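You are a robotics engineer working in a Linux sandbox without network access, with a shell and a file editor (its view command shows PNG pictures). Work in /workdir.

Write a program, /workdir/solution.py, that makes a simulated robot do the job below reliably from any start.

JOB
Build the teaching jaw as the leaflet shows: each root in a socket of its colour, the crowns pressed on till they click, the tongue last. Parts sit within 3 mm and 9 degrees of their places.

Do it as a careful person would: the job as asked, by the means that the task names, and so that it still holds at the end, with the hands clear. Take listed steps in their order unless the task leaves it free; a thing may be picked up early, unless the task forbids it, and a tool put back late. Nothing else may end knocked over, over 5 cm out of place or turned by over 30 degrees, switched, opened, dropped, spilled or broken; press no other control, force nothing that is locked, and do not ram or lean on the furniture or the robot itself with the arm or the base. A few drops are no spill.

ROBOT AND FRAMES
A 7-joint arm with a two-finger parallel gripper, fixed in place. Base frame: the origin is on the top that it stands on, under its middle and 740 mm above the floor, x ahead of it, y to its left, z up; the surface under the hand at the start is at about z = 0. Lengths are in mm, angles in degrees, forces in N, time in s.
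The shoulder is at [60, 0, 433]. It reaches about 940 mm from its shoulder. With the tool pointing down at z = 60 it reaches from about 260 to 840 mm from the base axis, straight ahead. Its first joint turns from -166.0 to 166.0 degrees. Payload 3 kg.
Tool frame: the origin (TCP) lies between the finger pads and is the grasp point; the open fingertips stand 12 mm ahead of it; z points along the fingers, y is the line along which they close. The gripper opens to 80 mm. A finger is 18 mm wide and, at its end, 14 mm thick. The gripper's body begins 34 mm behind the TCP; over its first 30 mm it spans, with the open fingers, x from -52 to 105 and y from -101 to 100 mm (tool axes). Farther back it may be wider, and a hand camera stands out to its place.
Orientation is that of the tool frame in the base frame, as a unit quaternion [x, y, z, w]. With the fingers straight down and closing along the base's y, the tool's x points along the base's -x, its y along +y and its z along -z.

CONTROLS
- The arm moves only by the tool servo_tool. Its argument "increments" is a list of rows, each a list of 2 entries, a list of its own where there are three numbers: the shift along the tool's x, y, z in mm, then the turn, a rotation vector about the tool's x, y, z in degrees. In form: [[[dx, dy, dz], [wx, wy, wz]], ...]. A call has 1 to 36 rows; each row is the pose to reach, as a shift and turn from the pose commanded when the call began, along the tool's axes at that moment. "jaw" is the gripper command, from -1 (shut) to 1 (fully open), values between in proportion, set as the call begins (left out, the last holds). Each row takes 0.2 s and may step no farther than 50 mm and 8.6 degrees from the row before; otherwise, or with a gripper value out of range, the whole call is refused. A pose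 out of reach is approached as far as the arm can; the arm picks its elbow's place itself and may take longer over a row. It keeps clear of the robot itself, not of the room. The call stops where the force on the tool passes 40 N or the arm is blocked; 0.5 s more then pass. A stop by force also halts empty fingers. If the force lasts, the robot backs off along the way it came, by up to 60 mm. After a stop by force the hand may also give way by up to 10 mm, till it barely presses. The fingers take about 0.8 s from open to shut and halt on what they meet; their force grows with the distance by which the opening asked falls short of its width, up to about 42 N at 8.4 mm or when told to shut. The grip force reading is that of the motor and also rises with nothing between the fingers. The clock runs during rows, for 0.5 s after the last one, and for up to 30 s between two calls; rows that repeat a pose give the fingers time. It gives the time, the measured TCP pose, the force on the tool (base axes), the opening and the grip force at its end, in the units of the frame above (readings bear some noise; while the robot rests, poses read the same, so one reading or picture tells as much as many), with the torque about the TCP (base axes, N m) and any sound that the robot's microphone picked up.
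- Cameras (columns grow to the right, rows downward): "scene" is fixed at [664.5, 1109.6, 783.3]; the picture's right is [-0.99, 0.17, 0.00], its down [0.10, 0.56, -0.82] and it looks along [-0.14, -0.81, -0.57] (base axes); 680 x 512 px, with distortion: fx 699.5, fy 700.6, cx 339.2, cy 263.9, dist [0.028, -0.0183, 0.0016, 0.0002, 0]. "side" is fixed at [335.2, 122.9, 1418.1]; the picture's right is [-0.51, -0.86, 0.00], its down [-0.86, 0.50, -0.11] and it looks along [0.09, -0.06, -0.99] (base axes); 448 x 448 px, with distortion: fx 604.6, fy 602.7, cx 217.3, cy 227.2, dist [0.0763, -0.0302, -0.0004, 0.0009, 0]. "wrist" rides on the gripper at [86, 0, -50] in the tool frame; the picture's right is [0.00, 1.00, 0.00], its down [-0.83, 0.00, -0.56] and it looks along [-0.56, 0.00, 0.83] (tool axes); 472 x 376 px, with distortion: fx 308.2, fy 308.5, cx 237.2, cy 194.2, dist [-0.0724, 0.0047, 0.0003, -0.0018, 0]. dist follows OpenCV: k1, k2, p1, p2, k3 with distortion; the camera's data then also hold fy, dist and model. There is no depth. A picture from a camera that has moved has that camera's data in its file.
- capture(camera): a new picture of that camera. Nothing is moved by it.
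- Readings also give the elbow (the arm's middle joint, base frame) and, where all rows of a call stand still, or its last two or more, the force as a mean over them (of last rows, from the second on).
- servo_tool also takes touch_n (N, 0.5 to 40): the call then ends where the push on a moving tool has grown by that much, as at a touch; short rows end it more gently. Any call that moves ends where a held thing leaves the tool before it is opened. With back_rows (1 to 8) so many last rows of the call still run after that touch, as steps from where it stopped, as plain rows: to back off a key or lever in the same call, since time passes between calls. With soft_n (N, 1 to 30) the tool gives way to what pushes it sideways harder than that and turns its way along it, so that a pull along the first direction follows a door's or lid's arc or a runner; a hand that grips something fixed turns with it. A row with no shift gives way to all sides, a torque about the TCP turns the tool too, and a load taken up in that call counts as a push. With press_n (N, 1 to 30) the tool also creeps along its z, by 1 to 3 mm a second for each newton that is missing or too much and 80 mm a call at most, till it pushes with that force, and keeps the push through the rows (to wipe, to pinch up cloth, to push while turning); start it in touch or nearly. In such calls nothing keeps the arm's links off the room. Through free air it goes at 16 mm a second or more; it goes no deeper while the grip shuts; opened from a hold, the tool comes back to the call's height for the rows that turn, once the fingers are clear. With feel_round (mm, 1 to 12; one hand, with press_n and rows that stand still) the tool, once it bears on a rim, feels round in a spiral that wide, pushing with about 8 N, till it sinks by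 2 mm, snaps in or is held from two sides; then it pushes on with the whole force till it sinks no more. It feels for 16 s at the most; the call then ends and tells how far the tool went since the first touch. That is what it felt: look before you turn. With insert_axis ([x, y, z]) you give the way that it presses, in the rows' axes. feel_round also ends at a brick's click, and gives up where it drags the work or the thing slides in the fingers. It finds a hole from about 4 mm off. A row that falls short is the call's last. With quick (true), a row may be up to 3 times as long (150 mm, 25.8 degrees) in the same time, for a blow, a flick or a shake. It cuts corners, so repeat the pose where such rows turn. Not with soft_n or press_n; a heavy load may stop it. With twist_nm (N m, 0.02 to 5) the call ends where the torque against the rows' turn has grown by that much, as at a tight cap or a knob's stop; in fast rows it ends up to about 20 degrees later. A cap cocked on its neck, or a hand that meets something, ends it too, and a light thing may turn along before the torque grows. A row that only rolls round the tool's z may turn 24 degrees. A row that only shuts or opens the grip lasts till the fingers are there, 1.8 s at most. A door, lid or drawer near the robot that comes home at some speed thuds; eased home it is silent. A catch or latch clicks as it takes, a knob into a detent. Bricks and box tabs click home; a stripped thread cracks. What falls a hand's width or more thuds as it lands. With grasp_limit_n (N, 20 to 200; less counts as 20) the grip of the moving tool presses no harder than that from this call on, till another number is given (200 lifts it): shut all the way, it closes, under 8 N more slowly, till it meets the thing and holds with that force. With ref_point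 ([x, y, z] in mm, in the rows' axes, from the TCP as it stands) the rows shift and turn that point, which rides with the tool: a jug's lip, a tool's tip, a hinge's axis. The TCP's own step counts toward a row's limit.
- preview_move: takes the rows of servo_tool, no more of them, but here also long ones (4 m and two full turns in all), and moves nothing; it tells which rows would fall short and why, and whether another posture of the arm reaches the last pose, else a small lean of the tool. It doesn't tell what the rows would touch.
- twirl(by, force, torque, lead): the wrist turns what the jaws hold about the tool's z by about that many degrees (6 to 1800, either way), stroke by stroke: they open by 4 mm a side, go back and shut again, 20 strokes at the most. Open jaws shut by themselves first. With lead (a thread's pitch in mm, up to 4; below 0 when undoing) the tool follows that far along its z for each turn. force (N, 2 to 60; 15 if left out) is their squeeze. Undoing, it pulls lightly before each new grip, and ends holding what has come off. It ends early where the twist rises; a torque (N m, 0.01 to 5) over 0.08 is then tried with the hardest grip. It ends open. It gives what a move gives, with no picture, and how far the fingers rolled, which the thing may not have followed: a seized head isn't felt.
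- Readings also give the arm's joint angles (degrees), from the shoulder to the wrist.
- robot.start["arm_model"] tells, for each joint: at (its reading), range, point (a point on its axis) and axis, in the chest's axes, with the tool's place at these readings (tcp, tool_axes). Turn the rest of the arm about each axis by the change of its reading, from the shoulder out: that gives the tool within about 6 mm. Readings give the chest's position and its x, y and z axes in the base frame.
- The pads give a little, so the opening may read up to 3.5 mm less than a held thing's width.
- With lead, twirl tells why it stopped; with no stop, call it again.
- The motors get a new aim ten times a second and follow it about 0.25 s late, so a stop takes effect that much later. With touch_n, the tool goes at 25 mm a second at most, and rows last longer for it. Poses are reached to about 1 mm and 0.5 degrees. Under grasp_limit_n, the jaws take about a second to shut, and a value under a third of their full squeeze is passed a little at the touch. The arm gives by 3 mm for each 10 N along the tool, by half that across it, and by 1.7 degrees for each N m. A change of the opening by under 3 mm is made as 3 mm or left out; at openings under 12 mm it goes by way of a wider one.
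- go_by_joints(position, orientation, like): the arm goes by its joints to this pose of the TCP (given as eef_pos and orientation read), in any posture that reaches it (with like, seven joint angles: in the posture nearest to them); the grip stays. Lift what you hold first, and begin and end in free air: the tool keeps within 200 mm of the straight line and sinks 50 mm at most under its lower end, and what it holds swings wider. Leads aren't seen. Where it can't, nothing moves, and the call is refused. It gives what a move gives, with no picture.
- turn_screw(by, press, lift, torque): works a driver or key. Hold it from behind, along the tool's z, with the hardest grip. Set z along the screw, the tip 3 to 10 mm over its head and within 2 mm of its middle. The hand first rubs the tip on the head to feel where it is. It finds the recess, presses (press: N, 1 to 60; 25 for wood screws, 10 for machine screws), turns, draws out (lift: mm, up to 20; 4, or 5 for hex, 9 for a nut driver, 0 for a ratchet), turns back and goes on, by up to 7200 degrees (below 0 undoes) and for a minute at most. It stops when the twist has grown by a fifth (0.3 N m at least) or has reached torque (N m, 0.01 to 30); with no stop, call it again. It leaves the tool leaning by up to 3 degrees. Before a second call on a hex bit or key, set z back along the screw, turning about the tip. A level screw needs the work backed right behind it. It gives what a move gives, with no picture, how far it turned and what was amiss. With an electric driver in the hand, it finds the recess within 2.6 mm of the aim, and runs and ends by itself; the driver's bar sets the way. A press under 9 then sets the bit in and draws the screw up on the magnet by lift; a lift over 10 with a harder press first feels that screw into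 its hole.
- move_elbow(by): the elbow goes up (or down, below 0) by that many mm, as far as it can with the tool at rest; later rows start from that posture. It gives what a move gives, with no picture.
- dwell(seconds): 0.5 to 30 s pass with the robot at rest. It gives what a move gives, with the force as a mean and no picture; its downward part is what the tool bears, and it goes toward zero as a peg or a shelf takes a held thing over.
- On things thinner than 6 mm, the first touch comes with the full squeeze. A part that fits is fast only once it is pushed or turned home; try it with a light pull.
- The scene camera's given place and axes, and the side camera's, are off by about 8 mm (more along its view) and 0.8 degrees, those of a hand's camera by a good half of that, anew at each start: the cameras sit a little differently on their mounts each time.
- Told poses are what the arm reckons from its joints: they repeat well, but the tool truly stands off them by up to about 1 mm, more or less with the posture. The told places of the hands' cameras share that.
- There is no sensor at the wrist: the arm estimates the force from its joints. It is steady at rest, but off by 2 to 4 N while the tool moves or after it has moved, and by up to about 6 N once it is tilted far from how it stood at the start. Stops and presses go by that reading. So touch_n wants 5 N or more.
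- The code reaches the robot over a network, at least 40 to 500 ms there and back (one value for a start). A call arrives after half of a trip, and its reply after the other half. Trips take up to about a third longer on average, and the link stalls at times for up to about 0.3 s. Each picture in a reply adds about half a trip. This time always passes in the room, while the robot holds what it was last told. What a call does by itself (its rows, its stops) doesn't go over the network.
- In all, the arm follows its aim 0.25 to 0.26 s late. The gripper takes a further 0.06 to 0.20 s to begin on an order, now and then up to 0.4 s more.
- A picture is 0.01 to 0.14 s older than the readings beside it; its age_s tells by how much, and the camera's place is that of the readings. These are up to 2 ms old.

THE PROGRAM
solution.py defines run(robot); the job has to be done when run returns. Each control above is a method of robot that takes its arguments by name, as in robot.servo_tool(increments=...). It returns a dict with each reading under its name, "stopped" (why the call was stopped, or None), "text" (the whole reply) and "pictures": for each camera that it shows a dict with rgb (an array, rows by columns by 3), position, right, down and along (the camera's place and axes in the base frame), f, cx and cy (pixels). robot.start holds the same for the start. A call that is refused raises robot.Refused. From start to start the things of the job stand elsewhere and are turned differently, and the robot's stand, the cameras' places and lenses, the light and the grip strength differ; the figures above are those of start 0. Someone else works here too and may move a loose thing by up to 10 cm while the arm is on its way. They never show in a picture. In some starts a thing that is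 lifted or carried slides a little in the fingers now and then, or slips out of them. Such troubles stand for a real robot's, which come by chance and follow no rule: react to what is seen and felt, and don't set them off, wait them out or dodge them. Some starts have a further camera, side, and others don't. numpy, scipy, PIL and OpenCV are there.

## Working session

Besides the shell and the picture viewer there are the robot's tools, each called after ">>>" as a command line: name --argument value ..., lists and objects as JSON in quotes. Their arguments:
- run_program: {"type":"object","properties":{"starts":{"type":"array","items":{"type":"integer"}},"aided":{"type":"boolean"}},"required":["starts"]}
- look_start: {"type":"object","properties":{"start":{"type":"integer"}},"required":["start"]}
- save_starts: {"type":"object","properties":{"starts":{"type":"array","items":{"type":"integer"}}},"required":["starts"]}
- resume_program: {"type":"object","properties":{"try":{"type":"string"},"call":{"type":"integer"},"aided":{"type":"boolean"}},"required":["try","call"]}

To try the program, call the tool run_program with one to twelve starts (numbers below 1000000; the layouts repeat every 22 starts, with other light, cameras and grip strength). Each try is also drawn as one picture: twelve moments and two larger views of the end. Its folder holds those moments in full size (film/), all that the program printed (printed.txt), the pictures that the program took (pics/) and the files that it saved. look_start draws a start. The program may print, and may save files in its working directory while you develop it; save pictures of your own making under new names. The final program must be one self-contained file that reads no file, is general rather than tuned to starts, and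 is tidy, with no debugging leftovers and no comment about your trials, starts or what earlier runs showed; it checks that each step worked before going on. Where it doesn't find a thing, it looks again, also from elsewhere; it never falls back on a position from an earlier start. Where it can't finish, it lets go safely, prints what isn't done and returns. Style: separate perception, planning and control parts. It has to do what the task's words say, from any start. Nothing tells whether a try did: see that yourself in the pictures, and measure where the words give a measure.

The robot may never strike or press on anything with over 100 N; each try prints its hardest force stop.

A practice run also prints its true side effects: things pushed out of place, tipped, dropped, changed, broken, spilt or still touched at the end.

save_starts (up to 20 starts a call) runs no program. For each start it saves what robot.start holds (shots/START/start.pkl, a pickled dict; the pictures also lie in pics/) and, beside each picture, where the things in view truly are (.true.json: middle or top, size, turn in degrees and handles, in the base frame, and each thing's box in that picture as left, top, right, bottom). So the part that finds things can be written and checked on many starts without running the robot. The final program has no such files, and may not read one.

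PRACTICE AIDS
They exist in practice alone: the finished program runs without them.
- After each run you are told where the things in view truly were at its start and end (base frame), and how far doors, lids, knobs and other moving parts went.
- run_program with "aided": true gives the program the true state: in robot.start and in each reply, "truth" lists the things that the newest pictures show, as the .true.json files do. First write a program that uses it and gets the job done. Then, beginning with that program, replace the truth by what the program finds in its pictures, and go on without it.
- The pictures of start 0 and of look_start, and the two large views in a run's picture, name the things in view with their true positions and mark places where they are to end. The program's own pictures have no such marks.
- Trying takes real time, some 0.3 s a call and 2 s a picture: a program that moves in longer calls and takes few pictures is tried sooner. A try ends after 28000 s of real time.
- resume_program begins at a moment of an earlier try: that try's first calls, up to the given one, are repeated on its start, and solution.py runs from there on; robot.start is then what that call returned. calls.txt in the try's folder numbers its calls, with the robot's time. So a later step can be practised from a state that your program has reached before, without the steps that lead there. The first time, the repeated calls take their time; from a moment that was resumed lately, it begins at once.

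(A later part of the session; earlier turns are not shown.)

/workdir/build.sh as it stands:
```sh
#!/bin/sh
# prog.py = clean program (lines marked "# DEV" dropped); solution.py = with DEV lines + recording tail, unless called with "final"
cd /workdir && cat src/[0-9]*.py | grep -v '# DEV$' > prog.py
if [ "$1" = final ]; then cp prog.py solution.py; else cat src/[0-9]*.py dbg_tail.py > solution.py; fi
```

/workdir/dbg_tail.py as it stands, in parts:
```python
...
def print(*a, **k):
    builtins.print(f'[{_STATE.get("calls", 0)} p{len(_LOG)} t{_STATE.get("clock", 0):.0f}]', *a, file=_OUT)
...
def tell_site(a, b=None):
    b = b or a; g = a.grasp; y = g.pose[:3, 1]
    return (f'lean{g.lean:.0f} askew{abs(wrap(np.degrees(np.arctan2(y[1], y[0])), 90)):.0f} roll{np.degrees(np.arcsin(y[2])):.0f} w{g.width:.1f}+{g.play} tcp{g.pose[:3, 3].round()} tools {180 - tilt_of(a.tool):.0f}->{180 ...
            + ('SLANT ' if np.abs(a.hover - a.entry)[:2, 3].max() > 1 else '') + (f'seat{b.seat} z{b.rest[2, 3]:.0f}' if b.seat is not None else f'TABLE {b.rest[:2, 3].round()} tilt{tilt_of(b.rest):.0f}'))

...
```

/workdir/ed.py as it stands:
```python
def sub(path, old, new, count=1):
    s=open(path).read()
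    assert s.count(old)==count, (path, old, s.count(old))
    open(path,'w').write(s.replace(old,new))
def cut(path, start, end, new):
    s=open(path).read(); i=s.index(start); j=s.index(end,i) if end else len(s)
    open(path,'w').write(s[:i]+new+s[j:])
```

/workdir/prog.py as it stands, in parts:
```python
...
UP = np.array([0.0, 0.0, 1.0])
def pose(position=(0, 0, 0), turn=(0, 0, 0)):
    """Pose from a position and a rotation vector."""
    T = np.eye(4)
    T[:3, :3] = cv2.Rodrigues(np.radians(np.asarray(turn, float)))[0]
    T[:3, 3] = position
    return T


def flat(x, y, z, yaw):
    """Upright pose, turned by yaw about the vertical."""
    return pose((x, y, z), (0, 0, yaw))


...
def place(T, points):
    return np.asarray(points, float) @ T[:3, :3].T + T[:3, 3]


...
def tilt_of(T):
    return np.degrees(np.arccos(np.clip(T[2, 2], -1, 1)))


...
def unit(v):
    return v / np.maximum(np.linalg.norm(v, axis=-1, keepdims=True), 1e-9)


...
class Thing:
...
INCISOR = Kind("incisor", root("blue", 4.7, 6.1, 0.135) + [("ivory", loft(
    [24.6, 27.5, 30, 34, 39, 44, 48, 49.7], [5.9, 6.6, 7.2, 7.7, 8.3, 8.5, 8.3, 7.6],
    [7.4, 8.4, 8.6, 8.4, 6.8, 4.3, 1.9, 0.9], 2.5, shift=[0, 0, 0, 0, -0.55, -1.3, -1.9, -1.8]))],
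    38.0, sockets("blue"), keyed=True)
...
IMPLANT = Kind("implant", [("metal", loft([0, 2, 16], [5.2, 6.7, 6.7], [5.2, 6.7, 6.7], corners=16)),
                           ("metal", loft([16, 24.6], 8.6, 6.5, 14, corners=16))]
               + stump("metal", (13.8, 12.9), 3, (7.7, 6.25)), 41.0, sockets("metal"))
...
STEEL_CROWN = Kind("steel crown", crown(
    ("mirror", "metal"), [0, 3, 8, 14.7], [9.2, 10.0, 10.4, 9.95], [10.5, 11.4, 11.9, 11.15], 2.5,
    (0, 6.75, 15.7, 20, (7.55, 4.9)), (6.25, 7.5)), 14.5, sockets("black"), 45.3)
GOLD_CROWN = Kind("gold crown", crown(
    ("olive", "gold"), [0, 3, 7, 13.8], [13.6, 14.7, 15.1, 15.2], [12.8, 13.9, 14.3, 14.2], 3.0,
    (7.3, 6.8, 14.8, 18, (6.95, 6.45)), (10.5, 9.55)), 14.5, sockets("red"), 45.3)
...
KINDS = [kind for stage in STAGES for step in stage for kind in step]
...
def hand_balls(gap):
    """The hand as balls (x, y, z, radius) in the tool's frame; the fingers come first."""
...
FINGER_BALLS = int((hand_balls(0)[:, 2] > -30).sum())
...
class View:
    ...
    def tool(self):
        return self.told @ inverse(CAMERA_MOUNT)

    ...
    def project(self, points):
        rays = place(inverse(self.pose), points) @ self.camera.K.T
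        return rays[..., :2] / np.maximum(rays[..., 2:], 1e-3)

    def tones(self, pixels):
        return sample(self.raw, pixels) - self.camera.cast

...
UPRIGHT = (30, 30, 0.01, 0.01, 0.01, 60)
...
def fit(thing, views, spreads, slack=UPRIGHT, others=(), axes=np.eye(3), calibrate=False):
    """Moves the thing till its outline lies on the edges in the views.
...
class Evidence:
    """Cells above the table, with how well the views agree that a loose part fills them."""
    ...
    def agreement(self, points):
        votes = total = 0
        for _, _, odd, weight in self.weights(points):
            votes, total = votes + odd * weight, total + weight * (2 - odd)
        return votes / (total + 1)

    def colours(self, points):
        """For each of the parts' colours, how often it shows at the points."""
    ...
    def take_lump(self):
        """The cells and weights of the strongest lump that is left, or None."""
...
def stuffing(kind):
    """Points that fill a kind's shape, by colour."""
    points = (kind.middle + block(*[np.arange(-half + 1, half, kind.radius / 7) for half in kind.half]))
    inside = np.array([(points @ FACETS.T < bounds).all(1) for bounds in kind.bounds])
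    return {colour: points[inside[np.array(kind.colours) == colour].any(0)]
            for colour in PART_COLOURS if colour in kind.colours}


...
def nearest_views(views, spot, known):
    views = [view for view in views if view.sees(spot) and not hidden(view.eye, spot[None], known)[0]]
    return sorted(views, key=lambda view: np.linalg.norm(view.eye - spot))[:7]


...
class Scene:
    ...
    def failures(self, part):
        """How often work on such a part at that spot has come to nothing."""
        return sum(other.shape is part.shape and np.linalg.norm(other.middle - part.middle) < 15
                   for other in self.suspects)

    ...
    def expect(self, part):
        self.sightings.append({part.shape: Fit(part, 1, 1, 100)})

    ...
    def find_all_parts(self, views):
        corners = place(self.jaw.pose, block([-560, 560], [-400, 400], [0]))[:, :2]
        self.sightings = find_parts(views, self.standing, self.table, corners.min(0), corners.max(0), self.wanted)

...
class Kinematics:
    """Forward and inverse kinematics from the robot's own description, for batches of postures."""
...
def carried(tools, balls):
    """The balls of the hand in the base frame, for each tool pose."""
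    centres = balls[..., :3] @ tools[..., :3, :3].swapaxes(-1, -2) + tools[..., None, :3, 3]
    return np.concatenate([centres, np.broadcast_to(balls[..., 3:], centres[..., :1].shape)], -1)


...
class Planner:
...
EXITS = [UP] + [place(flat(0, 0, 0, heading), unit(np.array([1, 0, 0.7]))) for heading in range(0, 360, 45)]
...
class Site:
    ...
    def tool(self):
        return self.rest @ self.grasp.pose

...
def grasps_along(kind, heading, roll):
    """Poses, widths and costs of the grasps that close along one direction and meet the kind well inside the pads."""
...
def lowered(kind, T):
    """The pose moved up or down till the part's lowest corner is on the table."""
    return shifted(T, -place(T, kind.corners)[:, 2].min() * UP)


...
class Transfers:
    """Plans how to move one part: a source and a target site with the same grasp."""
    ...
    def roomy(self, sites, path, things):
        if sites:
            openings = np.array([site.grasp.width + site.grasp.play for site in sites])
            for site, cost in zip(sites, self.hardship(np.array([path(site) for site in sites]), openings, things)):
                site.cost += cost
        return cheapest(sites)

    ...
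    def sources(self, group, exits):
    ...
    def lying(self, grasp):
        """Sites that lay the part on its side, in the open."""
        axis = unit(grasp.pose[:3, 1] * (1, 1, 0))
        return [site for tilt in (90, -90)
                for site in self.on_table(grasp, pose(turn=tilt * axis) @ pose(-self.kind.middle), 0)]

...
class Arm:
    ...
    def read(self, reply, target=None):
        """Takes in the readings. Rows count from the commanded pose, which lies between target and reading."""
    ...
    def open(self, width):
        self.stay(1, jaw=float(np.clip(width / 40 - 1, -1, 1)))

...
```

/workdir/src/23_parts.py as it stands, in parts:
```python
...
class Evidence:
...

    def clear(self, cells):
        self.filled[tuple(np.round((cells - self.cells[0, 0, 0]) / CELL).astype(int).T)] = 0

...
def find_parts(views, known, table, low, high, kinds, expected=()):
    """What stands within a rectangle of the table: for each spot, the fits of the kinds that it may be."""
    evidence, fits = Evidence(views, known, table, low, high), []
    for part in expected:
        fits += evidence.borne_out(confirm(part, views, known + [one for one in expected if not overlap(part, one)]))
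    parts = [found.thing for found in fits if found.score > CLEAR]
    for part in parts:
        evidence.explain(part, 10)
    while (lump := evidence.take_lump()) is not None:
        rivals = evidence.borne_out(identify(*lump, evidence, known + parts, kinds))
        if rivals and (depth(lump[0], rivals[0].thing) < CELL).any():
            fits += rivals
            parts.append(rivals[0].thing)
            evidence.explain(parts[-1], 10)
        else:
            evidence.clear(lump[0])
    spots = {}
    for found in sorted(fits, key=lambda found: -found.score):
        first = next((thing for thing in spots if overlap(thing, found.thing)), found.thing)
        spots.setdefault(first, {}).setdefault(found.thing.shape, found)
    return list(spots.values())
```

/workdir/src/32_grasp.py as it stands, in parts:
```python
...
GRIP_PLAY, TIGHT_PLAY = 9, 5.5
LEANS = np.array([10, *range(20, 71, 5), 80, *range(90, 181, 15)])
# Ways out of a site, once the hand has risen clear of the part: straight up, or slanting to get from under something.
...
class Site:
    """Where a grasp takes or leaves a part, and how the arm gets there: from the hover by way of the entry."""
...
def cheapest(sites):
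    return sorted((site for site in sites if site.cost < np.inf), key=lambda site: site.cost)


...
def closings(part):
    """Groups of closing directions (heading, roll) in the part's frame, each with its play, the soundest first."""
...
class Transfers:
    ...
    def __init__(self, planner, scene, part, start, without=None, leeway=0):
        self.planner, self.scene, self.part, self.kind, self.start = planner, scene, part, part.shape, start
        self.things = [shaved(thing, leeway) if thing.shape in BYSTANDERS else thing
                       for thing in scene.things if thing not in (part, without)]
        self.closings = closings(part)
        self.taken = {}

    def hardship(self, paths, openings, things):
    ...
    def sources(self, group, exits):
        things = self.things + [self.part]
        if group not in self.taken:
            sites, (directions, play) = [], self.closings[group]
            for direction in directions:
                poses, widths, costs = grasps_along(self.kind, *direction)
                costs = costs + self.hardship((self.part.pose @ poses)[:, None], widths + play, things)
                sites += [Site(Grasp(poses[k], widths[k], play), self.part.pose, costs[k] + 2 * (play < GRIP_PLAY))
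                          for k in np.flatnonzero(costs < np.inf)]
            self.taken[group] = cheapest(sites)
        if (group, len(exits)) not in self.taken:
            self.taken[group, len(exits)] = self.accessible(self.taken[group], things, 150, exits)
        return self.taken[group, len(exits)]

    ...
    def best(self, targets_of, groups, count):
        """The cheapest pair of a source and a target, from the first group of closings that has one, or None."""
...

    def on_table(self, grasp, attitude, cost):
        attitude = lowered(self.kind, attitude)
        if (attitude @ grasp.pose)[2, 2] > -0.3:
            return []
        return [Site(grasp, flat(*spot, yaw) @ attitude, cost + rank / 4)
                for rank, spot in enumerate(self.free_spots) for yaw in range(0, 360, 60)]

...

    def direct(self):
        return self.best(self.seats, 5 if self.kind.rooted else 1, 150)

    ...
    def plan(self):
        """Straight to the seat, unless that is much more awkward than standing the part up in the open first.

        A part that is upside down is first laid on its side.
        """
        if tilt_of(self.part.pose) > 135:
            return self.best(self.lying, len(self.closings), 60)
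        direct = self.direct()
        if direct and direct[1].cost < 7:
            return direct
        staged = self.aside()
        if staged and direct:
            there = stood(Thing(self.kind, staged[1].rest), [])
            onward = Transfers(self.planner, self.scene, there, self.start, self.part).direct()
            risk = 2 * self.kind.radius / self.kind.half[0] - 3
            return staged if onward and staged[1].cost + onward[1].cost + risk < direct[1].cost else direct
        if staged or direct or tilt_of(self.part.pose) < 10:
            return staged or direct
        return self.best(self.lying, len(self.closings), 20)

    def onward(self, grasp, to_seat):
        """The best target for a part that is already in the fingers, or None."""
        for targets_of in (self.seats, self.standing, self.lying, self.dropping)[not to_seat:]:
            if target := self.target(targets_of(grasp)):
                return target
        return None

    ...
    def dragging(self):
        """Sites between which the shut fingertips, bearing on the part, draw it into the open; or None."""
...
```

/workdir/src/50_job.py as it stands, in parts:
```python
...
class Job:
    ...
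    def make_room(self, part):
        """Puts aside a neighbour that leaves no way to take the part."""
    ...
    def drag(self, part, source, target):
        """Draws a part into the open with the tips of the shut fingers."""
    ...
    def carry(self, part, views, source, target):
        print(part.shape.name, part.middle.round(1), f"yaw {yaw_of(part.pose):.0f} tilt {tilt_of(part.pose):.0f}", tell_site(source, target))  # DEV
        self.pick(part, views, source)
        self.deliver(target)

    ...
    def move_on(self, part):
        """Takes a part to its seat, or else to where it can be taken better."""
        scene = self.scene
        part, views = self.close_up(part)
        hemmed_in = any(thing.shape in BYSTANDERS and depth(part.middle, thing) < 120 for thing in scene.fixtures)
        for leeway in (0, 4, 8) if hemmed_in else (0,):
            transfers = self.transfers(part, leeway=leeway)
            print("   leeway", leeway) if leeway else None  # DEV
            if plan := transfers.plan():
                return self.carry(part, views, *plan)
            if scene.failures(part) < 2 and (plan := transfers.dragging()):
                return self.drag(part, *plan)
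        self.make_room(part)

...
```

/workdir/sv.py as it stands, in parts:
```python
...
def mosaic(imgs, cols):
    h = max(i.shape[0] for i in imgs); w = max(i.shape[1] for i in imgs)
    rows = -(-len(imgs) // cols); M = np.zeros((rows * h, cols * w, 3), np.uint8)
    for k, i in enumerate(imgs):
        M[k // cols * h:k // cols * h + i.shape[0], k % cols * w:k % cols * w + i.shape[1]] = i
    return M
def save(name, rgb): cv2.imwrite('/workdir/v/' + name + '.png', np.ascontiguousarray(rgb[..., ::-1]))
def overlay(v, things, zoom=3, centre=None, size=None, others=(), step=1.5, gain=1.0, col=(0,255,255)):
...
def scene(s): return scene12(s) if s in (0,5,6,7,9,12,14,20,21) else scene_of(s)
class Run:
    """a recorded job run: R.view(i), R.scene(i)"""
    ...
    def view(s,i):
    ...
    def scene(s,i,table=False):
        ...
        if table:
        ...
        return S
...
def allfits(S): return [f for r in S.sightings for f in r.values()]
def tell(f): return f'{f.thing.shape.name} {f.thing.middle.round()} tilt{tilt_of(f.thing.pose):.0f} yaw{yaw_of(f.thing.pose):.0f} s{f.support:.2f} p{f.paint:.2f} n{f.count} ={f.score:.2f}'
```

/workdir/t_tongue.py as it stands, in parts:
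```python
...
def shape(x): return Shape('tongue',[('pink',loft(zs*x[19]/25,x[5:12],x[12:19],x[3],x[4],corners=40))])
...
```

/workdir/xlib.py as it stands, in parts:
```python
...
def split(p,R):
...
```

```bash
cd /workdir; export OMP_NUM_THREADS=1; cat > t_tmp2.py <<'E'
from sv import *
exec(open('dbg_tail.py').read().split('def tell_site')[1].join(['def tell_site','']))
R=Run('019_start46'); P=Planner(Kinematics(R.L['start']))
kind=GOLD_CROWN
S=R.scene(185,True); S.sightings=[]; part=Thing(kind,lowered(kind,flat(419,422,0,20)@pose(turn=(180,0,0)))); S.expect(part)
T=Transfers(P,S,part,np.array(R.log[185]['joints']))
poses,w,c=grasps_along(kind,0,0); print(len(poses), sorted({round(180-tilt_of(p)) for p in poses}))
src=T.sources(0,EXITS[:1]); print(len(src))
for s in src[:60:6]:
    tg=T.lying(s.grasp); print(tell_site(s), len(tg), len(T.roomy(tg,lambda site:[site.tool],T.things)), [round(x.tool[2,3],1) for x in tg[:1]])
print([(round(180-tilt_of(p)),p[:3,3].round(0).tolist()) for p in poses if abs(180-tilt_of(p)-135)<1 ][:40])
E
timeout 400 python t_tmp2.py
```

```text
1325 [0, 10, 20, 25, 30, 35, 40, 45, 50, 55, 60, 65, 70, 80, 90, 105, 120, 135, 150, 165, 180]
150
lean135 askew0 roll0 w28.5+9 tcp[0. 0. 0.] tools 45->45 cost6.8 TABLE [419. 422.] tilt180 24 0 [np.float64(15.2)]
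lean135 askew0 roll0 w28.5+9 tcp[ 4.  0. -2.] tools 45->45 cost7.4 TABLE [419. 422.] tilt180 24 0 [np.float64(19.2)]
lean165 askew0 roll0 w28.5+9 tcp[0. 0. 0.] tools 15->15 cost7.7 TABLE [419. 422.] tilt180 0 0 []
lean180 askew0 roll0 w28.5+9 tcp[0. 0. 4.] tools 0->0 cost7.7 TABLE [419. 422.] tilt180 0 0 []
lean180 askew0 roll0 w28.5+9 tcp[0. 0. 0.] tools 0->0 cost7.8 TABLE [419. 422.] tilt180 0 0 []
lean135 askew0 roll0 w30.3+9 tcp[-0.  0.  0.] tools 45->45 cost7.9 TABLE [419. 422.] tilt180 24 0 [np.float64(14.3)]
lean135 askew0 roll0 w30.3+9 tcp[ 0. -4. -2.] tools 45->45 cost8.1 TABLE [419. 422.] tilt180 24 0 [np.float64(18.3)]
lean150 askew0 roll0 w28.5+9 tcp[0. 0. 0.] tools 30->30 cost8.1 TABLE [419. 422.] tilt180 24 0 [np.float64(15.2)]
lean180 askew0 roll0 w30.3+9 tcp[ 0. -0.  4.] tools 0->0 cost8.2 TABLE [419. 422.] tilt180 0 0 []
lean165 askew0 roll0 w30.3+9 tcp[ 0. -0.  0.] tools 15->15 cost8.2 TABLE [419. 422.] tilt180 0 0 []
[(135, [-11.0, -0.0, -6.0]), (135, [-11.0, -0.0, -2.0]), (135, [-11.0, -0.0, 0.0]), (135, [-11.0, -0.0, 4.0]), (135, [-11.0, -0.0, 6.0]), (135, [-11.0, -0.0, 10.0]), (135, [-11.0, -0.0, 14.0]), (135, [-9.0, -0.0, -6.0]), (135, [-9.0, -0.0, -2.0]), (135, [-9.0, -0.0, 0.0]), (135, [-9.0, -0.0, 4.0]), (135, [-9.0, -0.0, 6.0]), (135, [-9.0, -0.0, 10.0]), (135, [-9.0, -0.0, 14.0]), (135, [-7.0, -0.0, -6.0]), (135, [-7.0, -0.0, -2.0]), (135, [-7.0, -0.0, 0.0]), (135, [-7.0, -0.0, 4.0]), (135, [-7.0, -0.0, 6.0]), (135, [-7.0, -0.0, 10.0]), (135, [-7.0, -0.0, 14.0]), (135, [-4.0, -0.0, -6.0]), (135, [-4.0, -0.0, -2.0]), (135, [-4.0, -0.0, 0.0]), (135, [-4.0, -0.0, 4.0]), (135, [-4.0, -0.0, 6.0]), (135, [-4.0, -0.0, 10.0]), (135, [-4.0, -0.0, 14.0]), (135, [0.0, -0.0, -6.0]), (135, [0.0, -0.0, -2.0]), (135, [0.0, -0.0, 0.0]), (135, [0.0, -0.0, 4.0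]), (135, [0.0, -0.0, 6.0]), (135, [0.0, -0.0, 10.0]), (135, [0.0, -0.0, 14.0]), (135, [0.0, -0.0, -6.0]), (135, [0.0, -0.0, -2.0]), (135, [0.0, -0.0, 0.0]), (135, [0.0, -0.0, 4.0]), (135, [0.0, -0.0, 6.0])]
```

```bash
cd /workdir; export OMP_NUM_THREADS=1; cat > t_ed.py <<'E'
from ed import *
cut('src/32_grasp.py', '    def on_table(self, grasp, attitude, cost):', '    def direct(self):', '''    def on_table(self, grasp, attitude, cost, fall):
        """Sites with the part in this attitude. Where the hand would meet the table, the part may fall so far."""
        attitude = lowered(self.kind, attitude)
        tool = attitude @ grasp.pose
        balls = carried(tool, hand_balls(round(grasp.width + grasp.play)))
        heights = balls[:, 2] - balls[:, 3]
        rise = max(0, 1.5 - heights[:FINGER_BALLS].min(), 4 - heights[FINGER_BALLS:].min())
        if tool[2, 2] > -0.3 or rise > fall:
            return []
        return [Site(grasp, flat(*spot + rise * UP, yaw) @ attitude, cost + rise + rank / 4)
                for rank, spot in enumerate(self.free_spots) for yaw in range(0, 360, 60)]

    def standing(self, grasp, fall=0):
        """Sites that stand the part up; a broad one may be let go at a tilt, and rights itself."""
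        tilts = (0,) if self.kind.rooted or grasp.lean < 50 else (0, 15, -15, 30, -30)
        return [site for tilt in tilts
                for site in self.on_table(grasp, pose(turn=tilt * grasp.pose[:3, 1]), abs(tilt) / 8, fall)]

    def lying(self, grasp):
        """Sites that lay the part on its side, in the open."""
        axis = unit(grasp.pose[:3, 1] * (1, 1, 0))
        return [site for tilt in (90, -90)
                for site in self.on_table(grasp, pose(turn=tilt * axis) @ pose(-self.kind.middle), 0, 6)]

''')
sub('src/32_grasp.py', '''        for targets_of in (self.seats, self.standing, self.lying, self.dropping)[not to_seat:]:''',
'''        for targets_of in (self.seats, self.standing, self.lying, lambda grasp: self.standing(grasp, 14))[not to_seat:]:''')
sub('src/32_grasp.py', "            return self.best(self.lying, len(self.closings), 60)", "            return self.best(self.lying, len(self.closings), 150)")
sub('src/32_grasp.py', "LEANS = np.array([10, *range(20, 71, 5), 80, *range(90, 181, 15)])", "LEANS = np.array([10, *range(20, 71, 5), 80, 90, 105, 120, 127, 135, 143, 150, 165, 180])")
cut('src/50_job.py', '        for leeway in (0, 4, 8) if hemmed_in else (0,):', '        self.make_room(part)', '''        leeways = (0, 4, 8, 14) if hemmed_in else (0,)
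        for leeway in leeways:
            transfers = self.transfers(part, leeway=leeway)
            print("   leeway", leeway) if leeway else None  # DEV
            if plan := transfers.plan():
                return self.carry(part, views, *plan)
            worth_dragging = scene.failures(part) < 2 and (tilt_of(part.pose) < 10 or leeway == leeways[-1])
            if worth_dragging and (plan := transfers.dragging()):
                return self.drag(part, *plan)
''')
sub('src/50_job.py', '''        """Takes a part to its seat, or else to where it can be taken better."""''', '''        """Takes a part to its seat, or else to where it can be taken better. A lying one rolls, and drags badly."""''')
E
python t_ed.py; ./build.sh; python t_tmp.py
```

```text
tilt 150 3.7s lean143 askew15 roll0 w23.7+9 tcp[-11.   3.  -2.] tools 9->53 cost15.4 TABLE [332. 382.] tilt90
tilt 90 9.3s lean80 askew15 roll0 w24.0+9 tcp[-7.  2. 14.] tools 10->50 cost10.5 TABLE [275. 375.] tilt30
tilt 0 2.2s lean0 askew0 roll0 w23.6+9 tcp[ 0.  0. 14.] tools 0->0 cost1.3 seat0 z45
tilt 150 2.3s lean105 askew0 roll0 w23.6+9 tcp[-7. -0.  2.] tools 45->15 cost7.4 TABLE [380. 459.] tilt90
tilt 90 9.4s lean65 askew0 roll0 w23.6+9 tcp[-7.  0. 14.] tools 25->50 cost7.2 TABLE [325. 450.] tilt15
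tilt 0 2.2s lean0 askew0 roll0 w23.6+9 tcp[ 0. -0. 14.] tools 0->0 cost1.2 seat0 z45
tilt 180 130.6s None
tilt 180 131.8s None
```

```bash
cd /workdir; for s in 45 47 49 50; do echo == $s; grep -B4 -A7 -E "SETBACK|JAM|NOT HOME" runs/019_start$s/out.txt | grep -v "unmoved\|seating\| jaw \|short" | cut -c1-170 | head -24; done; grep -B5 "survey" runs/019_start50/out.txt | cut -c1-150 | tail -8
```

```text
== 45
[197 p66 t394]    close 0.62 0.85 n331 =0.47
[197 p66 t394] canine [ 313.8 -336.5   26.2] yaw -70 tilt 0 lean10 askew0 roll0 w21.0+9 tcp[ 0. -0. 41.] tools 10->10 cost3.7 seat1 z18
[199 p67 t400]    hover 0.66 0.82 106 [1.  0.2] [0.2 0.3] 0.59 0.84
[204 p67 t408]    grip 19.6 21.0
[208 p67 t414] SETBACK the canine slipped out of the fingers
[218 p71 t426]    about [ 328. -315.    0.] [1]
[226 p74 t448]    close 0.62 0.88 n352 =0.49
[226 p74 t448] canine [ 292.4 -378.3    8.1] yaw 19 tilt 83 lean35 askew0 roll0 w20.9+9 tcp[ 9.  0. 41.] tools 48->35 cost9.1 seat1 z18
[226 p74 t448]    NO ROUTE [  8.4  42.4 -43.7 150.7   0.7  -2.7  92.3] [-139.   65.   48.  153.  -14.  -22.   91.]
[226 p74 t448] SETBACK the arm finds no way to the canine
[235 p77 t480]    close 0.62 0.87 n341 =0.49
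[235 p77 t480] canine [ 292.3 -378.1    7.9] yaw 26 tilt 83 lean55 askew0 roll0 w21.0+9 tcp[11. -0. 38.] tools 28->55 cost11.3 seat1 z24
[238 p78 t492]    hover 0.67 0.89 112 [1.  0.6] [0.4 0.5] 0.60 0.88
[247 p78 t504]    grip 19.2 21.0
[252 p79 t512]    hold 0.24 [-0.1  0.  -0.2] [ 0.  -0.   0.2]
== 47
[515 p149 t1028]    close 0.50 0.89 n279 =0.39
[515 p149 t1028] implant [387.5 206.5  19.2] yaw 37 tilt 0 lean0 askew0 roll0 w12.5+9 tcp[ 0.  0. 41.] tools 0->0 cost1.2 seat0 z18
[517 p150 t1036]    hover 0.55 0.93 78 [0.2 0.7] [0.1 0.4] 0.47 0.90
[521 p150 t1044]    grip 12.2 12.5
[525 p150 t1050] SETBACK the implant slipped out of the fingers
[547 p160 t1083]    about [444. -75.   0.] [1]
[553 p163 t1100]    close 0.48 0.25 n259 =0.11
[553 p163 t1100] SETBACK what looks like the implant may be something else
[562 p167 t1122]    search [556. 152.   8.] [1]
[571 p171 t1138]    search [ 231. -128.    8.] [1]
== 49
[278 p84 t634] SETBACK the molar isn't where it was
[288 p88 t655]    about [730. 323.  23.] [2]
[296 p91 t682]    close 0.67 0.85 n452 =0.52
[296 p91 t682] molar [712.  394.8  12.2] yaw 174 tilt 78 lean50 askew0 roll0 w31.5+9 tcp[-0. -4. 42.] tools 28->50 cost4.5 seat0 z18
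[299 p92 t693]    hover 0.73 0.81 157 [0.5 0.8] [0.2 0.4] 0.65 0.85
[303 p92 t702]    grip 30.4 31.5
[308 p93 t709]    hold 0.16 [-0.4  0.  -1.3] [-0.  -0.1  0.6]
--
[608 p168 t1343] tongue [ 199.5 -132.7   12.6] yaw 39 tilt 0 lean25 askew0 roll0 w50.6+9 tcp[ 0. -0. 18.] tools 25->25 cost4.3 TABLE [ 225. -300.] tilt0
[611 p169 t1354]    hover 0.77 0.96 96 [1.5 0.5] [0.2 0. ] 0.67 0.92
[615 p169 t1364]    grip 48.1 50.6
[619 p170 t1370]    hold 0.21 [ 0.5  0.2 -1.2] [-0.   0.8 -0.1]
[623 p170 t1378] SETBACK the tongue slipped out of the fingers
[634 p174 t1395]    about [ 225. -300.    0.] [1]
[640 p177 t1410]    close 0.70 0.91 n347 =0.57
[640 p177 t1410] tongue [ 203.5 -301.9   12.6] yaw -2 tilt 0 lean0 askew0 roll0 w50.5+9 tcp[-0.  0. 15.] tools 0->0 cost1.8 seat0 z30
[642 p178 t1416]    hover 0.76 0.96 116 [1.2 0.1] [0.1 0. ] 0.67 0.92
[646 p178 t1426]    grip 48.4 50.5
[650 p179 t1434]    hold 0.28 [-0.4  0.1 -1.7] [ 0.2 -0.3 -1.2]
== 50
[54 p27 t71] survey [('incisor', 2)] ['leaflet', 'tray', 'tray', 'glove box', 'jar'] 0.40
--
[134 p59 t307]    unmoved jaw 0.25 n395 [1.4 0.9]
[134 p59 t307]    unmoved tray 0.63 n299 [1.  0.2]
[134 p59 t307]    search [494. 291.  20.] [3]
[142 p63 t332]    unmoved jaw 0.33 n112 [5.2 0.9]
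[142 p63 t332]    unmoved tray 0.32 n434 [5.3 1.2]
[194 p89 t402] survey [('incisor', 1)] ['leaflet', 'tray', 'tray', 'glove box', 'jar'] 0.41
```

```bash
cd /workdir; export OMP_NUM_THREADS=1; cat > t_ed.py <<'E'
from ed import *
sub('src/32_grasp.py', '''            self.taken[group] = cheapest(sites)
''', '''            self.taken[group] = cheapest(site for site in sites if not self.upside_down or self.lying(site.grasp))
''')
sub('src/32_grasp.py', '''        self.closings = closings(part)
''', '''        self.closings = closings(part)
        self.upside_down = tilt_of(part.pose) > 135
''')
sub('src/32_grasp.py', '''        if tilt_of(self.part.pose) > 135:
            return self.best(self.lying, len(self.closings), 150)
''', '''        if self.upside_down:
            return self.best(self.lying, len(self.closings), 60)
''')
E
python t_ed.py; ./build.sh; timeout 300 python t_tmp.py
```

```text
tilt 150 3.9s lean143 askew15 roll0 w23.7+9 tcp[-11.   3.  -2.] tools 9->53 cost15.4 TABLE [332. 382.] tilt90
tilt 90 9.4s lean80 askew15 roll0 w24.0+9 tcp[-7.  2. 14.] tools 10->50 cost10.5 TABLE [275. 375.] tilt30
tilt 0 2.2s lean0 askew0 roll0 w23.6+9 tcp[ 0.  0. 14.] tools 0->0 cost1.3 seat0 z45
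tilt 150 2.3s lean105 askew0 roll0 w23.6+9 tcp[-7. -0.  2.] tools 45->15 cost7.4 TABLE [380. 459.] tilt90
tilt 90 9.7s lean65 askew0 roll0 w23.6+9 tcp[-7.  0. 14.] tools 25->50 cost7.2 TABLE [325. 450.] tilt15
tilt 0 2.3s lean0 askew0 roll0 w23.6+9 tcp[ 0. -0. 14.] tools 0->0 cost1.2 seat0 z45
tilt 180 2.0s lean150 askew0 roll0 w28.5+9 tcp[11. -0.  0.] tools 30->60 cost11.7 TABLE [371. 458.] tilt90
tilt 90 5.1s lean65 askew0 roll0 w28.5+9 tcp[ 4. -0. 14.] tools 25->50 cost6.8 TABLE [325. 450.] tilt15
tilt 0 1.9s lean0 askew0 roll0 w28.5+9 tcp[ 0.  0. 14.] tools 0->0 cost1.1 seat0 z45
tilt 180 2.0s lean150 askew0 roll0 w29.5+9 tcp[11. -0.  0.] tools 30->60 cost11.0 TABLE [370. 458.] tilt90
tilt 90 5.2s lean65 askew0 roll0 w29.5+9 tcp[ 4. -0. 14.] tools 25->50 cost6.8 TABLE [325. 450.] tilt15
tilt 0 1.9s lean0 askew0 roll0 w29.5+9 tcp[ 0.  0. 14.] tools 0->0 cost1.2 seat0 z45
```

```bash
cd /workdir; export OMP_NUM_THREADS=1; grep -E "survey|search|incisor \[|SETBACK" runs/019_start50/out.txt | cut -c1-150 | head -20; cat t_parts.py | head -40
```

```text
[54 p27 t71] survey [('incisor', 2)] ['leaflet', 'tray', 'tray', 'glove box', 'jar'] 0.40
[64 p31 t112]    search [650. 197.   8.] [2]
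[72 p35 t135]    search [328. -74.   8.] [3]
[80 p39 t172]    search [496.  65.  20.] [3]
[88 p43 t193]    search [382. 177.  20.] [3]
[97 p47 t230]    search [608. 178.  20.] [3]
[114 p51 t256]    search [383. -49.  20.] [3]
[125 p55 t289]    search [609. -48.  20.] [3]
[134 p59 t307]    search [494. 291.  20.] [3]
[194 p89 t402] survey [('incisor', 1)] ['leaflet', 'tray', 'tray', 'glove box', 'jar'] 0.41
[194 p89 t402]    search [269.  63.  20.] [3]
[205 p93 t452]    search [ 497. -162.   20.] [3]
[216 p97 t477]    search [722.  66.  20.] [3]
[224 p101 t498]    search [268. 290.  20.] [3]
[233 p105 t521]    search [720. 292.  20.] [3]
[242 p109 t550]    search [ 271. -163.   20.] [4]
[250 p112 t579] incisor [ 310.9 -166.9   24.9] yaw -17 tilt 0 lean0 askew0 roll0 w17.1+9 tcp[ 0.  0. 38.] tools 0->0 cost2.0 seat3 z18
[272 p118 t622] incisor [271.6 125.5  24.9] yaw -93 tilt 0 lean35 askew0 roll0 w17.1+9 tcp[ 0. -0. 41.] tools 35->35 cost3.4 seat0 z18
[295 p124 t663] incisor [ 287.1 -210.7   24.9] yaw 164 tilt 0 lean0 askew0 roll0 w17.1+9 tcp[ 0.  0. 38.] tools 0->0 cost1.5 seat2 z18
[318 p130 t702] incisor [ 215.2 -233.2   24.9] yaw 90 tilt 0 lean30 askew0 roll0 w17.1+9 tcp[ 0. -0. 41.] tools 30->30 cost3.0 seat1 z18
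from sv import *
import collections
K={'model '+k.name:k for k in KINDS}
for s in map(int,sys.argv[1:]):
    L,V,fx=scene(s); t0=time.time(); table=Table(V); J=fx[1].pose
    c=place(J,block([-520,520],[-350,350],[0]))
    P=find_parts(V,fx,table,c.min(0)[:2],c.max(0)[:2],KINDS); dt=time.time()-t0
    S=Scene(); S.sightings=P; ALL=allfits(S); P=S.believed
    T=[t for t in truths(L) if t['name'] in K]; used=set(); bad=[]; errs=[]
    for p in P:
        d=[np.linalg.norm(p.thing.middle-t['centre']) for t in T]; k=int(np.argmin(d)); t=T[k]; kind=p.thing.shape
        info=f'{kind.name}@{p.thing.middle.round()} tilt{tilt_of(p.thing.pose):.0f} sup{p.support:.2f} p{p.paint:.2f} n{p.count}'
        if d[k]<15:
            used.add(k); e=wrap(yaw_of(p.thing.pose)-t['yaw'],360 if kind.keyed else 180)
            if K[t['name']] is not kind or d[k]>3.5 or abs(tilt_of(p.thing.pose)-t['tilt'])>8 or abs(e)>12: bad.append(f'  BAD {info} true {t["name"]} d{d[k]:.1f} yawerr{e:.0f} tilt{t["tilt"]}')
            errs.append((d[k],abs(e),p.score))
        elif kind not in (WISDOM,TONGUE,WHITE_CROWN,STEEL_CROWN,GOLD_CROWN) or tilt_of(p.thing.pose)>5 or p.score<.2 or sum(q.thing.shape is kind for q in P)>len(kind.seats): bad.append('  EXTRA '+info)
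    bad+=[f'  MISS {t["name"]} {t["centre"]} tilt{t["tilt"]}' for k,t in enumerate(T) if k not in used]
    cnt=collections.Counter(p.thing.shape for p in P)
    print(s,f'{dt:.0f}s',len(ALL),'dropped',sorted([float(round(p.score,2)) for p in ALL if p not in P])[::-1][:4],'med',np.median(errs,0),'minscore',round(min(e[2] for e in errs),2),{k.name:cnt[k] for k in KINDS if cnt[k]!=len(k.seats)}); [print(b) for b in bad]; sys.stdout.flush()
    pickle.dump([(p.thing.shape.name,p.thing.pose,p.support,p.paint) for p in P],open(f'v/parts{s}.pkl','wb'))
```

```bash
cd /workdir; export OMP_NUM_THREADS=1; cp t_tmp.py t_flip.py; cat > t_tmp.py <<'E'
from sv import *
R=Run('019_start50'); S=R.scene(27,True)
print([tell(f) for f in allfits(S) if f.thing.shape is INCISOR])
V=[R.view(i) for i in range(1,27)]
ims=[]
for c,yaw in (((310.9,-166.9),-17),((271.6,125.5),-93),((287.1,-210.7),164),((215.2,-233.2),90)):
    th=Thing(INCISOR,flat(*c,0,yaw)); vs=nearest_views(V,th.middle,S.standing)
    f=fit(th,vs,[2,1.5,1,1],UPRIGHT,S.standing)
    ev=Evidence(V,S.standing,S.table,np.array(c)-40,np.array(c)+40)
    l=ev.take_lump()
    print(tell(f),len(vs),[int(np.linalg.norm(v.eye-th.middle)) for v in vs],'maxfilled',ev.filled.max().round(2),'lump',l and (len(l[0]),l[0].mean(0)))
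    for col,p in stuffing(INCISOR).items():
        P=place(th.pose,p); print('   ',col,ev.agreement(P).mean().round(2),ev.colours(P)[col].mean().round(2),[np.median(v.tones(v.project(P)),0) for v in vs[:4]])
    ims+=[overlay(v,[],4,th.middle,60) for v in vs[:5]]+[np.zeros((240,240,3),np.uint8)]*(5-len(vs[:5]))
save('a',mosaic(ims,5)); print(R.cam.cast)
E
timeout 300 python t_tmp.py
```

```text
['incisor [272. 125.  25.] tilt0 yaw-97 s0.45 p0.77 n321 =0.31', 'incisor [ 215. -234.   25.] tilt0 yaw91 s0.40 p0.73 n230 =0.25']
incisor [ 310. -167.   25.] tilt0 yaw-15 s0.38 p0.70 n287 =0.23 7 [383, 389, 444, 458, 496, 510, 567] maxfilled 0.84 lump (738, array([ 303.01, -183.84,   40.38]))
    blue 0.54 0.43 [array([ 4.46, -0.07,  0.07], dtype=float32), array([ 4.04, -0.22,  0.1 ], dtype=float32), array([ 4.73, -0.22,  0.22], dtype=float32), array([ 4.57, -0.33,  0.3 ], dtype=float32)]
    ivory 0.64 0.77 [array([ 5.08,  0.06, -0.11], dtype=float32), array([ 5.08,  0.03, -0.11], dtype=float32), array([ 5.39,  0.03, -0.09], dtype=float32), array([ 5.37,  0.04, -0.1 ], dtype=float32)]
incisor [272. 125.  25.] tilt0 yaw-97 s0.45 p0.77 n321 =0.31 7 [361, 412, 419, 437, 438, 444, 450] maxfilled 0.86 lump (273, array([270.81, 125.13,  28.7 ]))
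    blue 0.61 0.45 [array([ 3.99, -0.52,  0.45], dtype=float32), array([ 4.39, -0.13,  0.07], dtype=float32), array([ 3.99, -0.47,  0.34], dtype=float32), array([ 4.07, -0.3 ,  0.21], dtype=float32)]
    ivory 0.75 0.86 [array([ 4.82,  0.04, -0.11], dtype=float32), array([ 4.92,  0.06, -0.13], dtype=float32), array([ 4.88,  0.05, -0.13], dtype=float32), array([ 4.9 ,  0.03, -0.12], dtype=float32)]
incisor [ 287. -211.   25.] tilt0 yaw165 s0.42 p0.57 n280 =0.21 7 [391, 405, 415, 425, 544, 557, 562] maxfilled 0.84 lump (845, array([ 288.56, -201.18,   44.06]))
    blue 0.49 0.3 [array([ 4.24, -0.26,  0.1 ], dtype=float32), array([ 4.2 , -0.35,  0.21], dtype=float32), array([ 5.05, -0.13,  0.17], dtype=float32), array([ 4.97, -0.13,  0.14], dtype=float32)]
    ivory 0.63 0.73 [array([ 5.1 ,  0.01, -0.11], dtype=float32), array([ 4.89,  0.02, -0.11], dtype=float32), array([ 5.46,  0.03, -0.09], dtype=float32), array([ 5.42,  0.03, -0.09], dtype=float32)]
incisor [ 215. -234.   25.] tilt0 yaw91 s0.42 p0.73 n230 =0.26 6 [377, 399, 428, 594, 604, 622] maxfilled 0.78 lump (310, array([ 215.08, -232.52,   27.77]))
    blue 0.54 0.45 [array([ 5.3 , -0.04,  0.01], dtype=float32), array([ 4.99, -0.12,  0.14], dtype=float32), array([ 4.21, -0.31,  0.2 ], dtype=float32), array([ 3.83, -0.33,  0.36], dtype=float32)]
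    ivory 0.58 0.72 [array([ 5.51,  0.03, -0.09], dtype=float32), array([ 5.34,  0.02, -0.09], dtype=float32), array([ 4.92,  0.  , -0.12], dtype=float32), array([ 4.62,  0.05, -0.12], dtype=float32)]
[-0.03 -0.02 -0.01]
```

View /workdir/v/a.png

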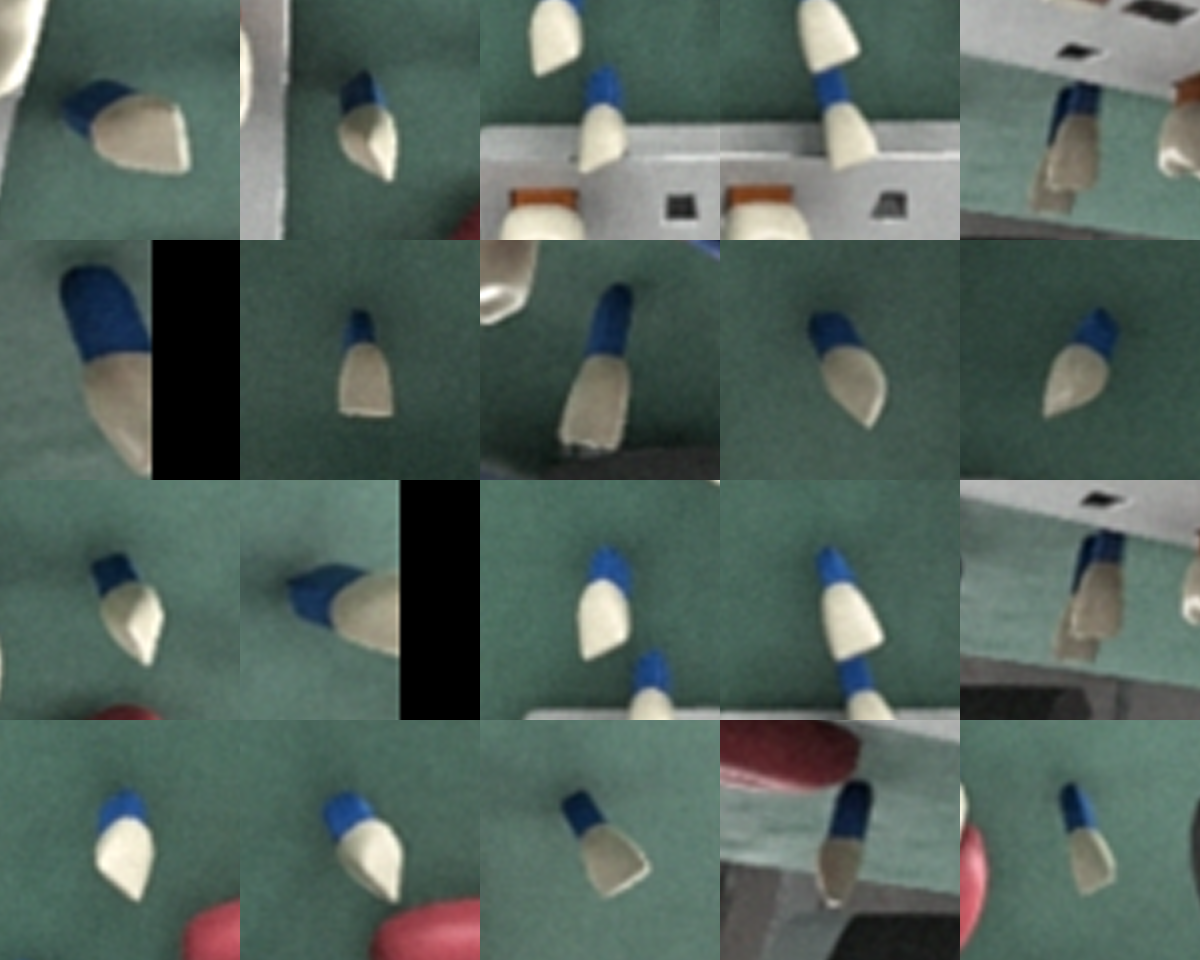

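```bash
cd /workdir; export OMP_NUM_THREADS=1; cat > t_ed.py <<'E'
from ed import *
sub('src/23_parts.py', '''    def clear(self, cells):
        self.filled[''', '''    def dismiss(self, cells, weights):
        """Clears a lump that no part explains. A long one may be two parts in a row, and is only cut through."""
        away = np.linalg.norm((cells - np.average(cells, 0, weights))[:, :2], axis=1)
        cells = cells[away < away.min() + 13] if away.max() > 27 else cells
        self.filled[''')
sub('src/23_parts.py', 'evidence.clear(lump[0])', 'evidence.dismiss(*lump)')
E
python t_ed.py; ./build.sh; cat > t_surv.py <<'E'
"""survey of recorded job runs against the truth"""
from sv import *
import collections
K={'model '+k.name:k for k in KINDS}
for name in sys.argv[1:]:
    R=Run(name); n=next(i for i,e in enumerate(R.log) if e['sightings']); S=R.scene(n,True); V=[R.view(i) for i in range(1,n)]
    t0=time.time(); S.find_all_parts(V); dt=time.time()-t0; P=S.believed
    T={}
    for src in [R.L['start'].get('truth')]+[e['truth'] for e in R.log[:n]]:
        for t in ((src['things'] if isinstance(src,dict) else src) or []):
            if t['name'] in K: T.setdefault((t['name'],tuple(np.round(np.array(t['centre'])/5))),t)
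    T=list(T.values()); used=set(); bad=[]
    for p in P:
        d=[np.linalg.norm(p.thing.middle-t['centre']) for t in T]; k=int(np.argmin(d)); t=T[k]
        if d[k]<15:
            used.add(k)
            if K[t['name']] is not p.thing.shape or d[k]>4 or abs(tilt_of(p.thing.pose)-t['tilt'])>8: bad.append(f'  BAD {tell(p)} true {t["name"]} d{d[k]:.1f} tilt{t["tilt"]}')
        elif tilt_of(p.thing.pose)>5 or p.score<.17: bad.append('  ODD '+tell(p))
    bad+=[f'  MISS {t["name"]} {t["centre"]} tilt{t["tilt"]}' for k,t in enumerate(T) if k not in used]
    cnt=collections.Counter(p.thing.shape for p in P)
    print(name,f'{dt:.0f}s',len(allfits(S)),'dropped',sorted([float(round(p.score,2)) for p in allfits(S) if p not in P])[::-1][:4],'min',round(min(p.score for p in P),2),{k.name:cnt[k] for k in KINDS if cnt[k]!=len(k.seats)},*bad,sep=' ' if not bad else '\n'); sys.stdout.flush()
E
(timeout 560 python t_surv.py 019_start50 019_start43 019_start44 019_start45 019_start46 019_start31 > v/s1.txt 2>&1 &); timeout 560 python t_surv.py 019_start47 019_start48 019_start49 019_start51 019_start42 019_start32 > v/s2.txt 2>&1; sleep 10; cat v/s1.txt v/s2.txt | tr '\n' ' ' | sed 's/019_/\n019_/g'
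```

```text
019_start50 309s 24 dropped [0.2, 0.09, 0.09, 0.08] min 0.16 {} 
019_start47 268s 23 dropped [0.1, 0.1, 0.09] min 0.13 {} 
019_start48 227s 22 dropped [0.15, 0.13] min 0.09 {}   ODD steel crown [486. 100.  19.] tilt72 yaw-11 s0.21 p0.67 n351 =0.12 
```

```bash
cd /workdir; export OMP_NUM_THREADS=1; pgrep -af python | head; uptime; cat > t_tmp.py <<'E'
from sv import *
import prog
name=sys.argv[1]
R=Run(name); n=next(i for i,e in enumerate(R.log) if e['sightings']); S=R.scene(n,True); V=[R.view(i) for i in range(1,n)]
print('logged',[tell(f) for f in allfits(S) if f.thing.shape in (STEEL_CROWN,IMPLANT)])
old=prog.identify
def idf(cells,w,*a):
    t=time.time(); r=old(cells,w,*a); print(np.average(cells,0,w).round(),len(cells),f'{time.time()-t:.1f}s',[f'{x.thing.shape.name} {tilt_of(x.thing.pose):.0f} {x.score:.2f}' for x in r][:3]); sys.stdout.flush(); return r
prog.identify=idf
t0=time.time(); S.find_all_parts(V); print(time.time()-t0)
E
timeout 500 python t_tmp.py 019_start48 | tr -s ' ' | head -90
```

```text
 22:04:39 up 1 day,  5:19,  0 users,  load average: 1.21, 1.68, 1.27
logged ['implant [349. 142. 19.] tilt0 yaw90 s0.34 p0.86 n365 =0.26', 'steel crown [787. 93. 10.] tilt116 yaw-83 s0.38 p0.59 n106 =0.16']
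[566. 336. 10.] 345 1.5s ['gold crown 0 0.29']
[415. 2. 26.] 3825 0.7s []
[415. 3. 26.] 3341 0.7s []
[417. 2. 26.] 2405 0.7s []
[727. 74. 25.] 525 2.4s ['premolar 0 0.21']
[203. 51. 24.] 629 2.2s ['premolar 0 0.22']
[425. -64. 24.] 715 2.1s []
[455. 321. 23.] 492 2.1s ['premolar 0 0.24']
[706. 152. 27.] 643 2.4s ['wisdom tooth 0 0.20', 'implant 0 0.13']
[443. 30. 26.] 1020 1.5s []
[480. 11. 23.] 469 1.1s []
[425. -64. 25.] 460 2.0s []
[232. 81. 30.] 945 1.9s ['incisor 0 0.24']
[222. 99. 28.] 395 1.5s ['incisor 0 0.24']
[444. 230. 25.] 843 2.4s ['molar 0 0.21']
[774. 243. 12.] 402 1.7s ['white crown 0 0.32']
[ 245. -286. 26.] 285 1.6s ['incisor 0 0.21']
[632. 32. 22.] 497 2.4s ['molar stump 0 0.22']
[391. 42. 29.] 468 1.4s []
[ 346. -252. 26.] 896 2.5s ['molar 0 0.20']
[ 129. -209. 22.] 3541 1.1s ['tongue 0 0.27']
[665. 211. 29.] 620 2.5s ['wisdom tooth 0 0.19']
[455. 102. 21.] 721 2.1s []
[454. 101. 21.] 553 2.0s []
[ 390. -357. 27.] 324 1.6s ['canine 0 0.19']
[615. 258. 25.] 309 1.9s ['canine 0 0.21']
[494. 86. 21.] 129 2.2s []
[372. 24. 28.] 125 1.3s []
[413. 54. 30.] 159 1.2s []
[ 392. -183. 29.] 162 2.0s ['premolar stump 0 0.19']
[ 249. -615. 50.] 3761 0.9s []
[ 249. -615. 50.] 3408 1.0s []
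[ 92. -109. 43.] 580 1.0s []
[ 54. -121. 36.] 225 1.0s []
[ 142. -216. 42.] 1047 1.4s []
[ 142. -216. 41.] 847 1.4s []
[348. 143. 23.] 223 1.5s ['implant 0 0.26']
[490. -3. 19.] 111 1.2s []
[ 123. -100. 49.] 267 0.6s []
[ 197. -576. 51.] 1260 0.6s []
[ 197. -575. 50.] 996 0.6s []
[ 223. -598. 49.] 380 0.4s []
[ 186. -110. 40.] 253 2.4s ['incisor 0 0.09']
[-127. -251. 51.] 1353 0.6s []
[-126. -251. 51.] 1153 0.5s []
[843. 365. 48.] 3272 1.1s []
[843. 365. 48.] 2856 1.1s []
[ 306. -627. 49.] 1860 0.8s []
[ 96. 152. 37.] 2184 0.8s []
[ 96. 152. 38.] 1819 0.8s []
[ 71. -115. 39.] 51 1.0s []
[841. 368. 48.] 2212 1.2s []
[-154. -221. 52.] 457 0.6s ['steel crown 0 0.08']
[ -86. -293. 48.] 379 0.6s []
[ -86. -293. 49.] 333 0.6s []
[935. 273. 49.] 1946 0.8s []
[977. 226. 52.] 834 0.5s []
[670. 18. 64.] 44 2.2s ['steel crown 0 0.11']
[ 140. -215. 39.] 418 1.4s []
[ 98. 151. 39.] 1037 0.8s []
[701. 514. 53.] 2071 1.1s []
[701. 514. 53.] 1831 1.0s []
[956. 247. 53.] 300 0.6s []
[ 58. 127. 26.] 185 0.4s []
[756. 461. 52.] 711 0.7s []
[732. 483. 54.] 343 0.4s []
[ 298. -634. 49.] 1501 0.7s []
[ 296. -635. 48.] 1247 0.6s []
[ 33. -126. 32.] 49 0.8s []
[ 268. -657. 44.] 478 0.3s []
[239. 60. 60.] 91 2.6s ['incisor 0 0.24']
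[625. 589. 53.] 1670 0.8s []
[625. 589. 53.] 1442 0.8s []
[662. 551. 53.] 592 0.7s []
[662. 552. 54.] 301 0.7s []
[408. 109. 18.] 165 1.9s []
[-153. -220. 53.] 266 0.6s ['steel crown 0 0.08']
[876. -66. 46.] 287 0.9s []
[399. -45. 29.] 46 1.3s []
[891. 316. 47.] 1301 0.7s []
[891. 316. 48.] 961 0.9s []
[ 241. -580. 61.] 91 0.4s []
[863. 332. 51.] 249 0.9s []
[578. -87. 52.] 954 1.2s []
[ 540. -124. 52.] 421 1.2s []
[847. 321. 62.] 60 0.7s []
[ 36. -408. 47.] 2320 1.0s []
[ 36. -408. 47.] 1941 1.1s []
[469. 28. 28.] 56 0.9s []
```

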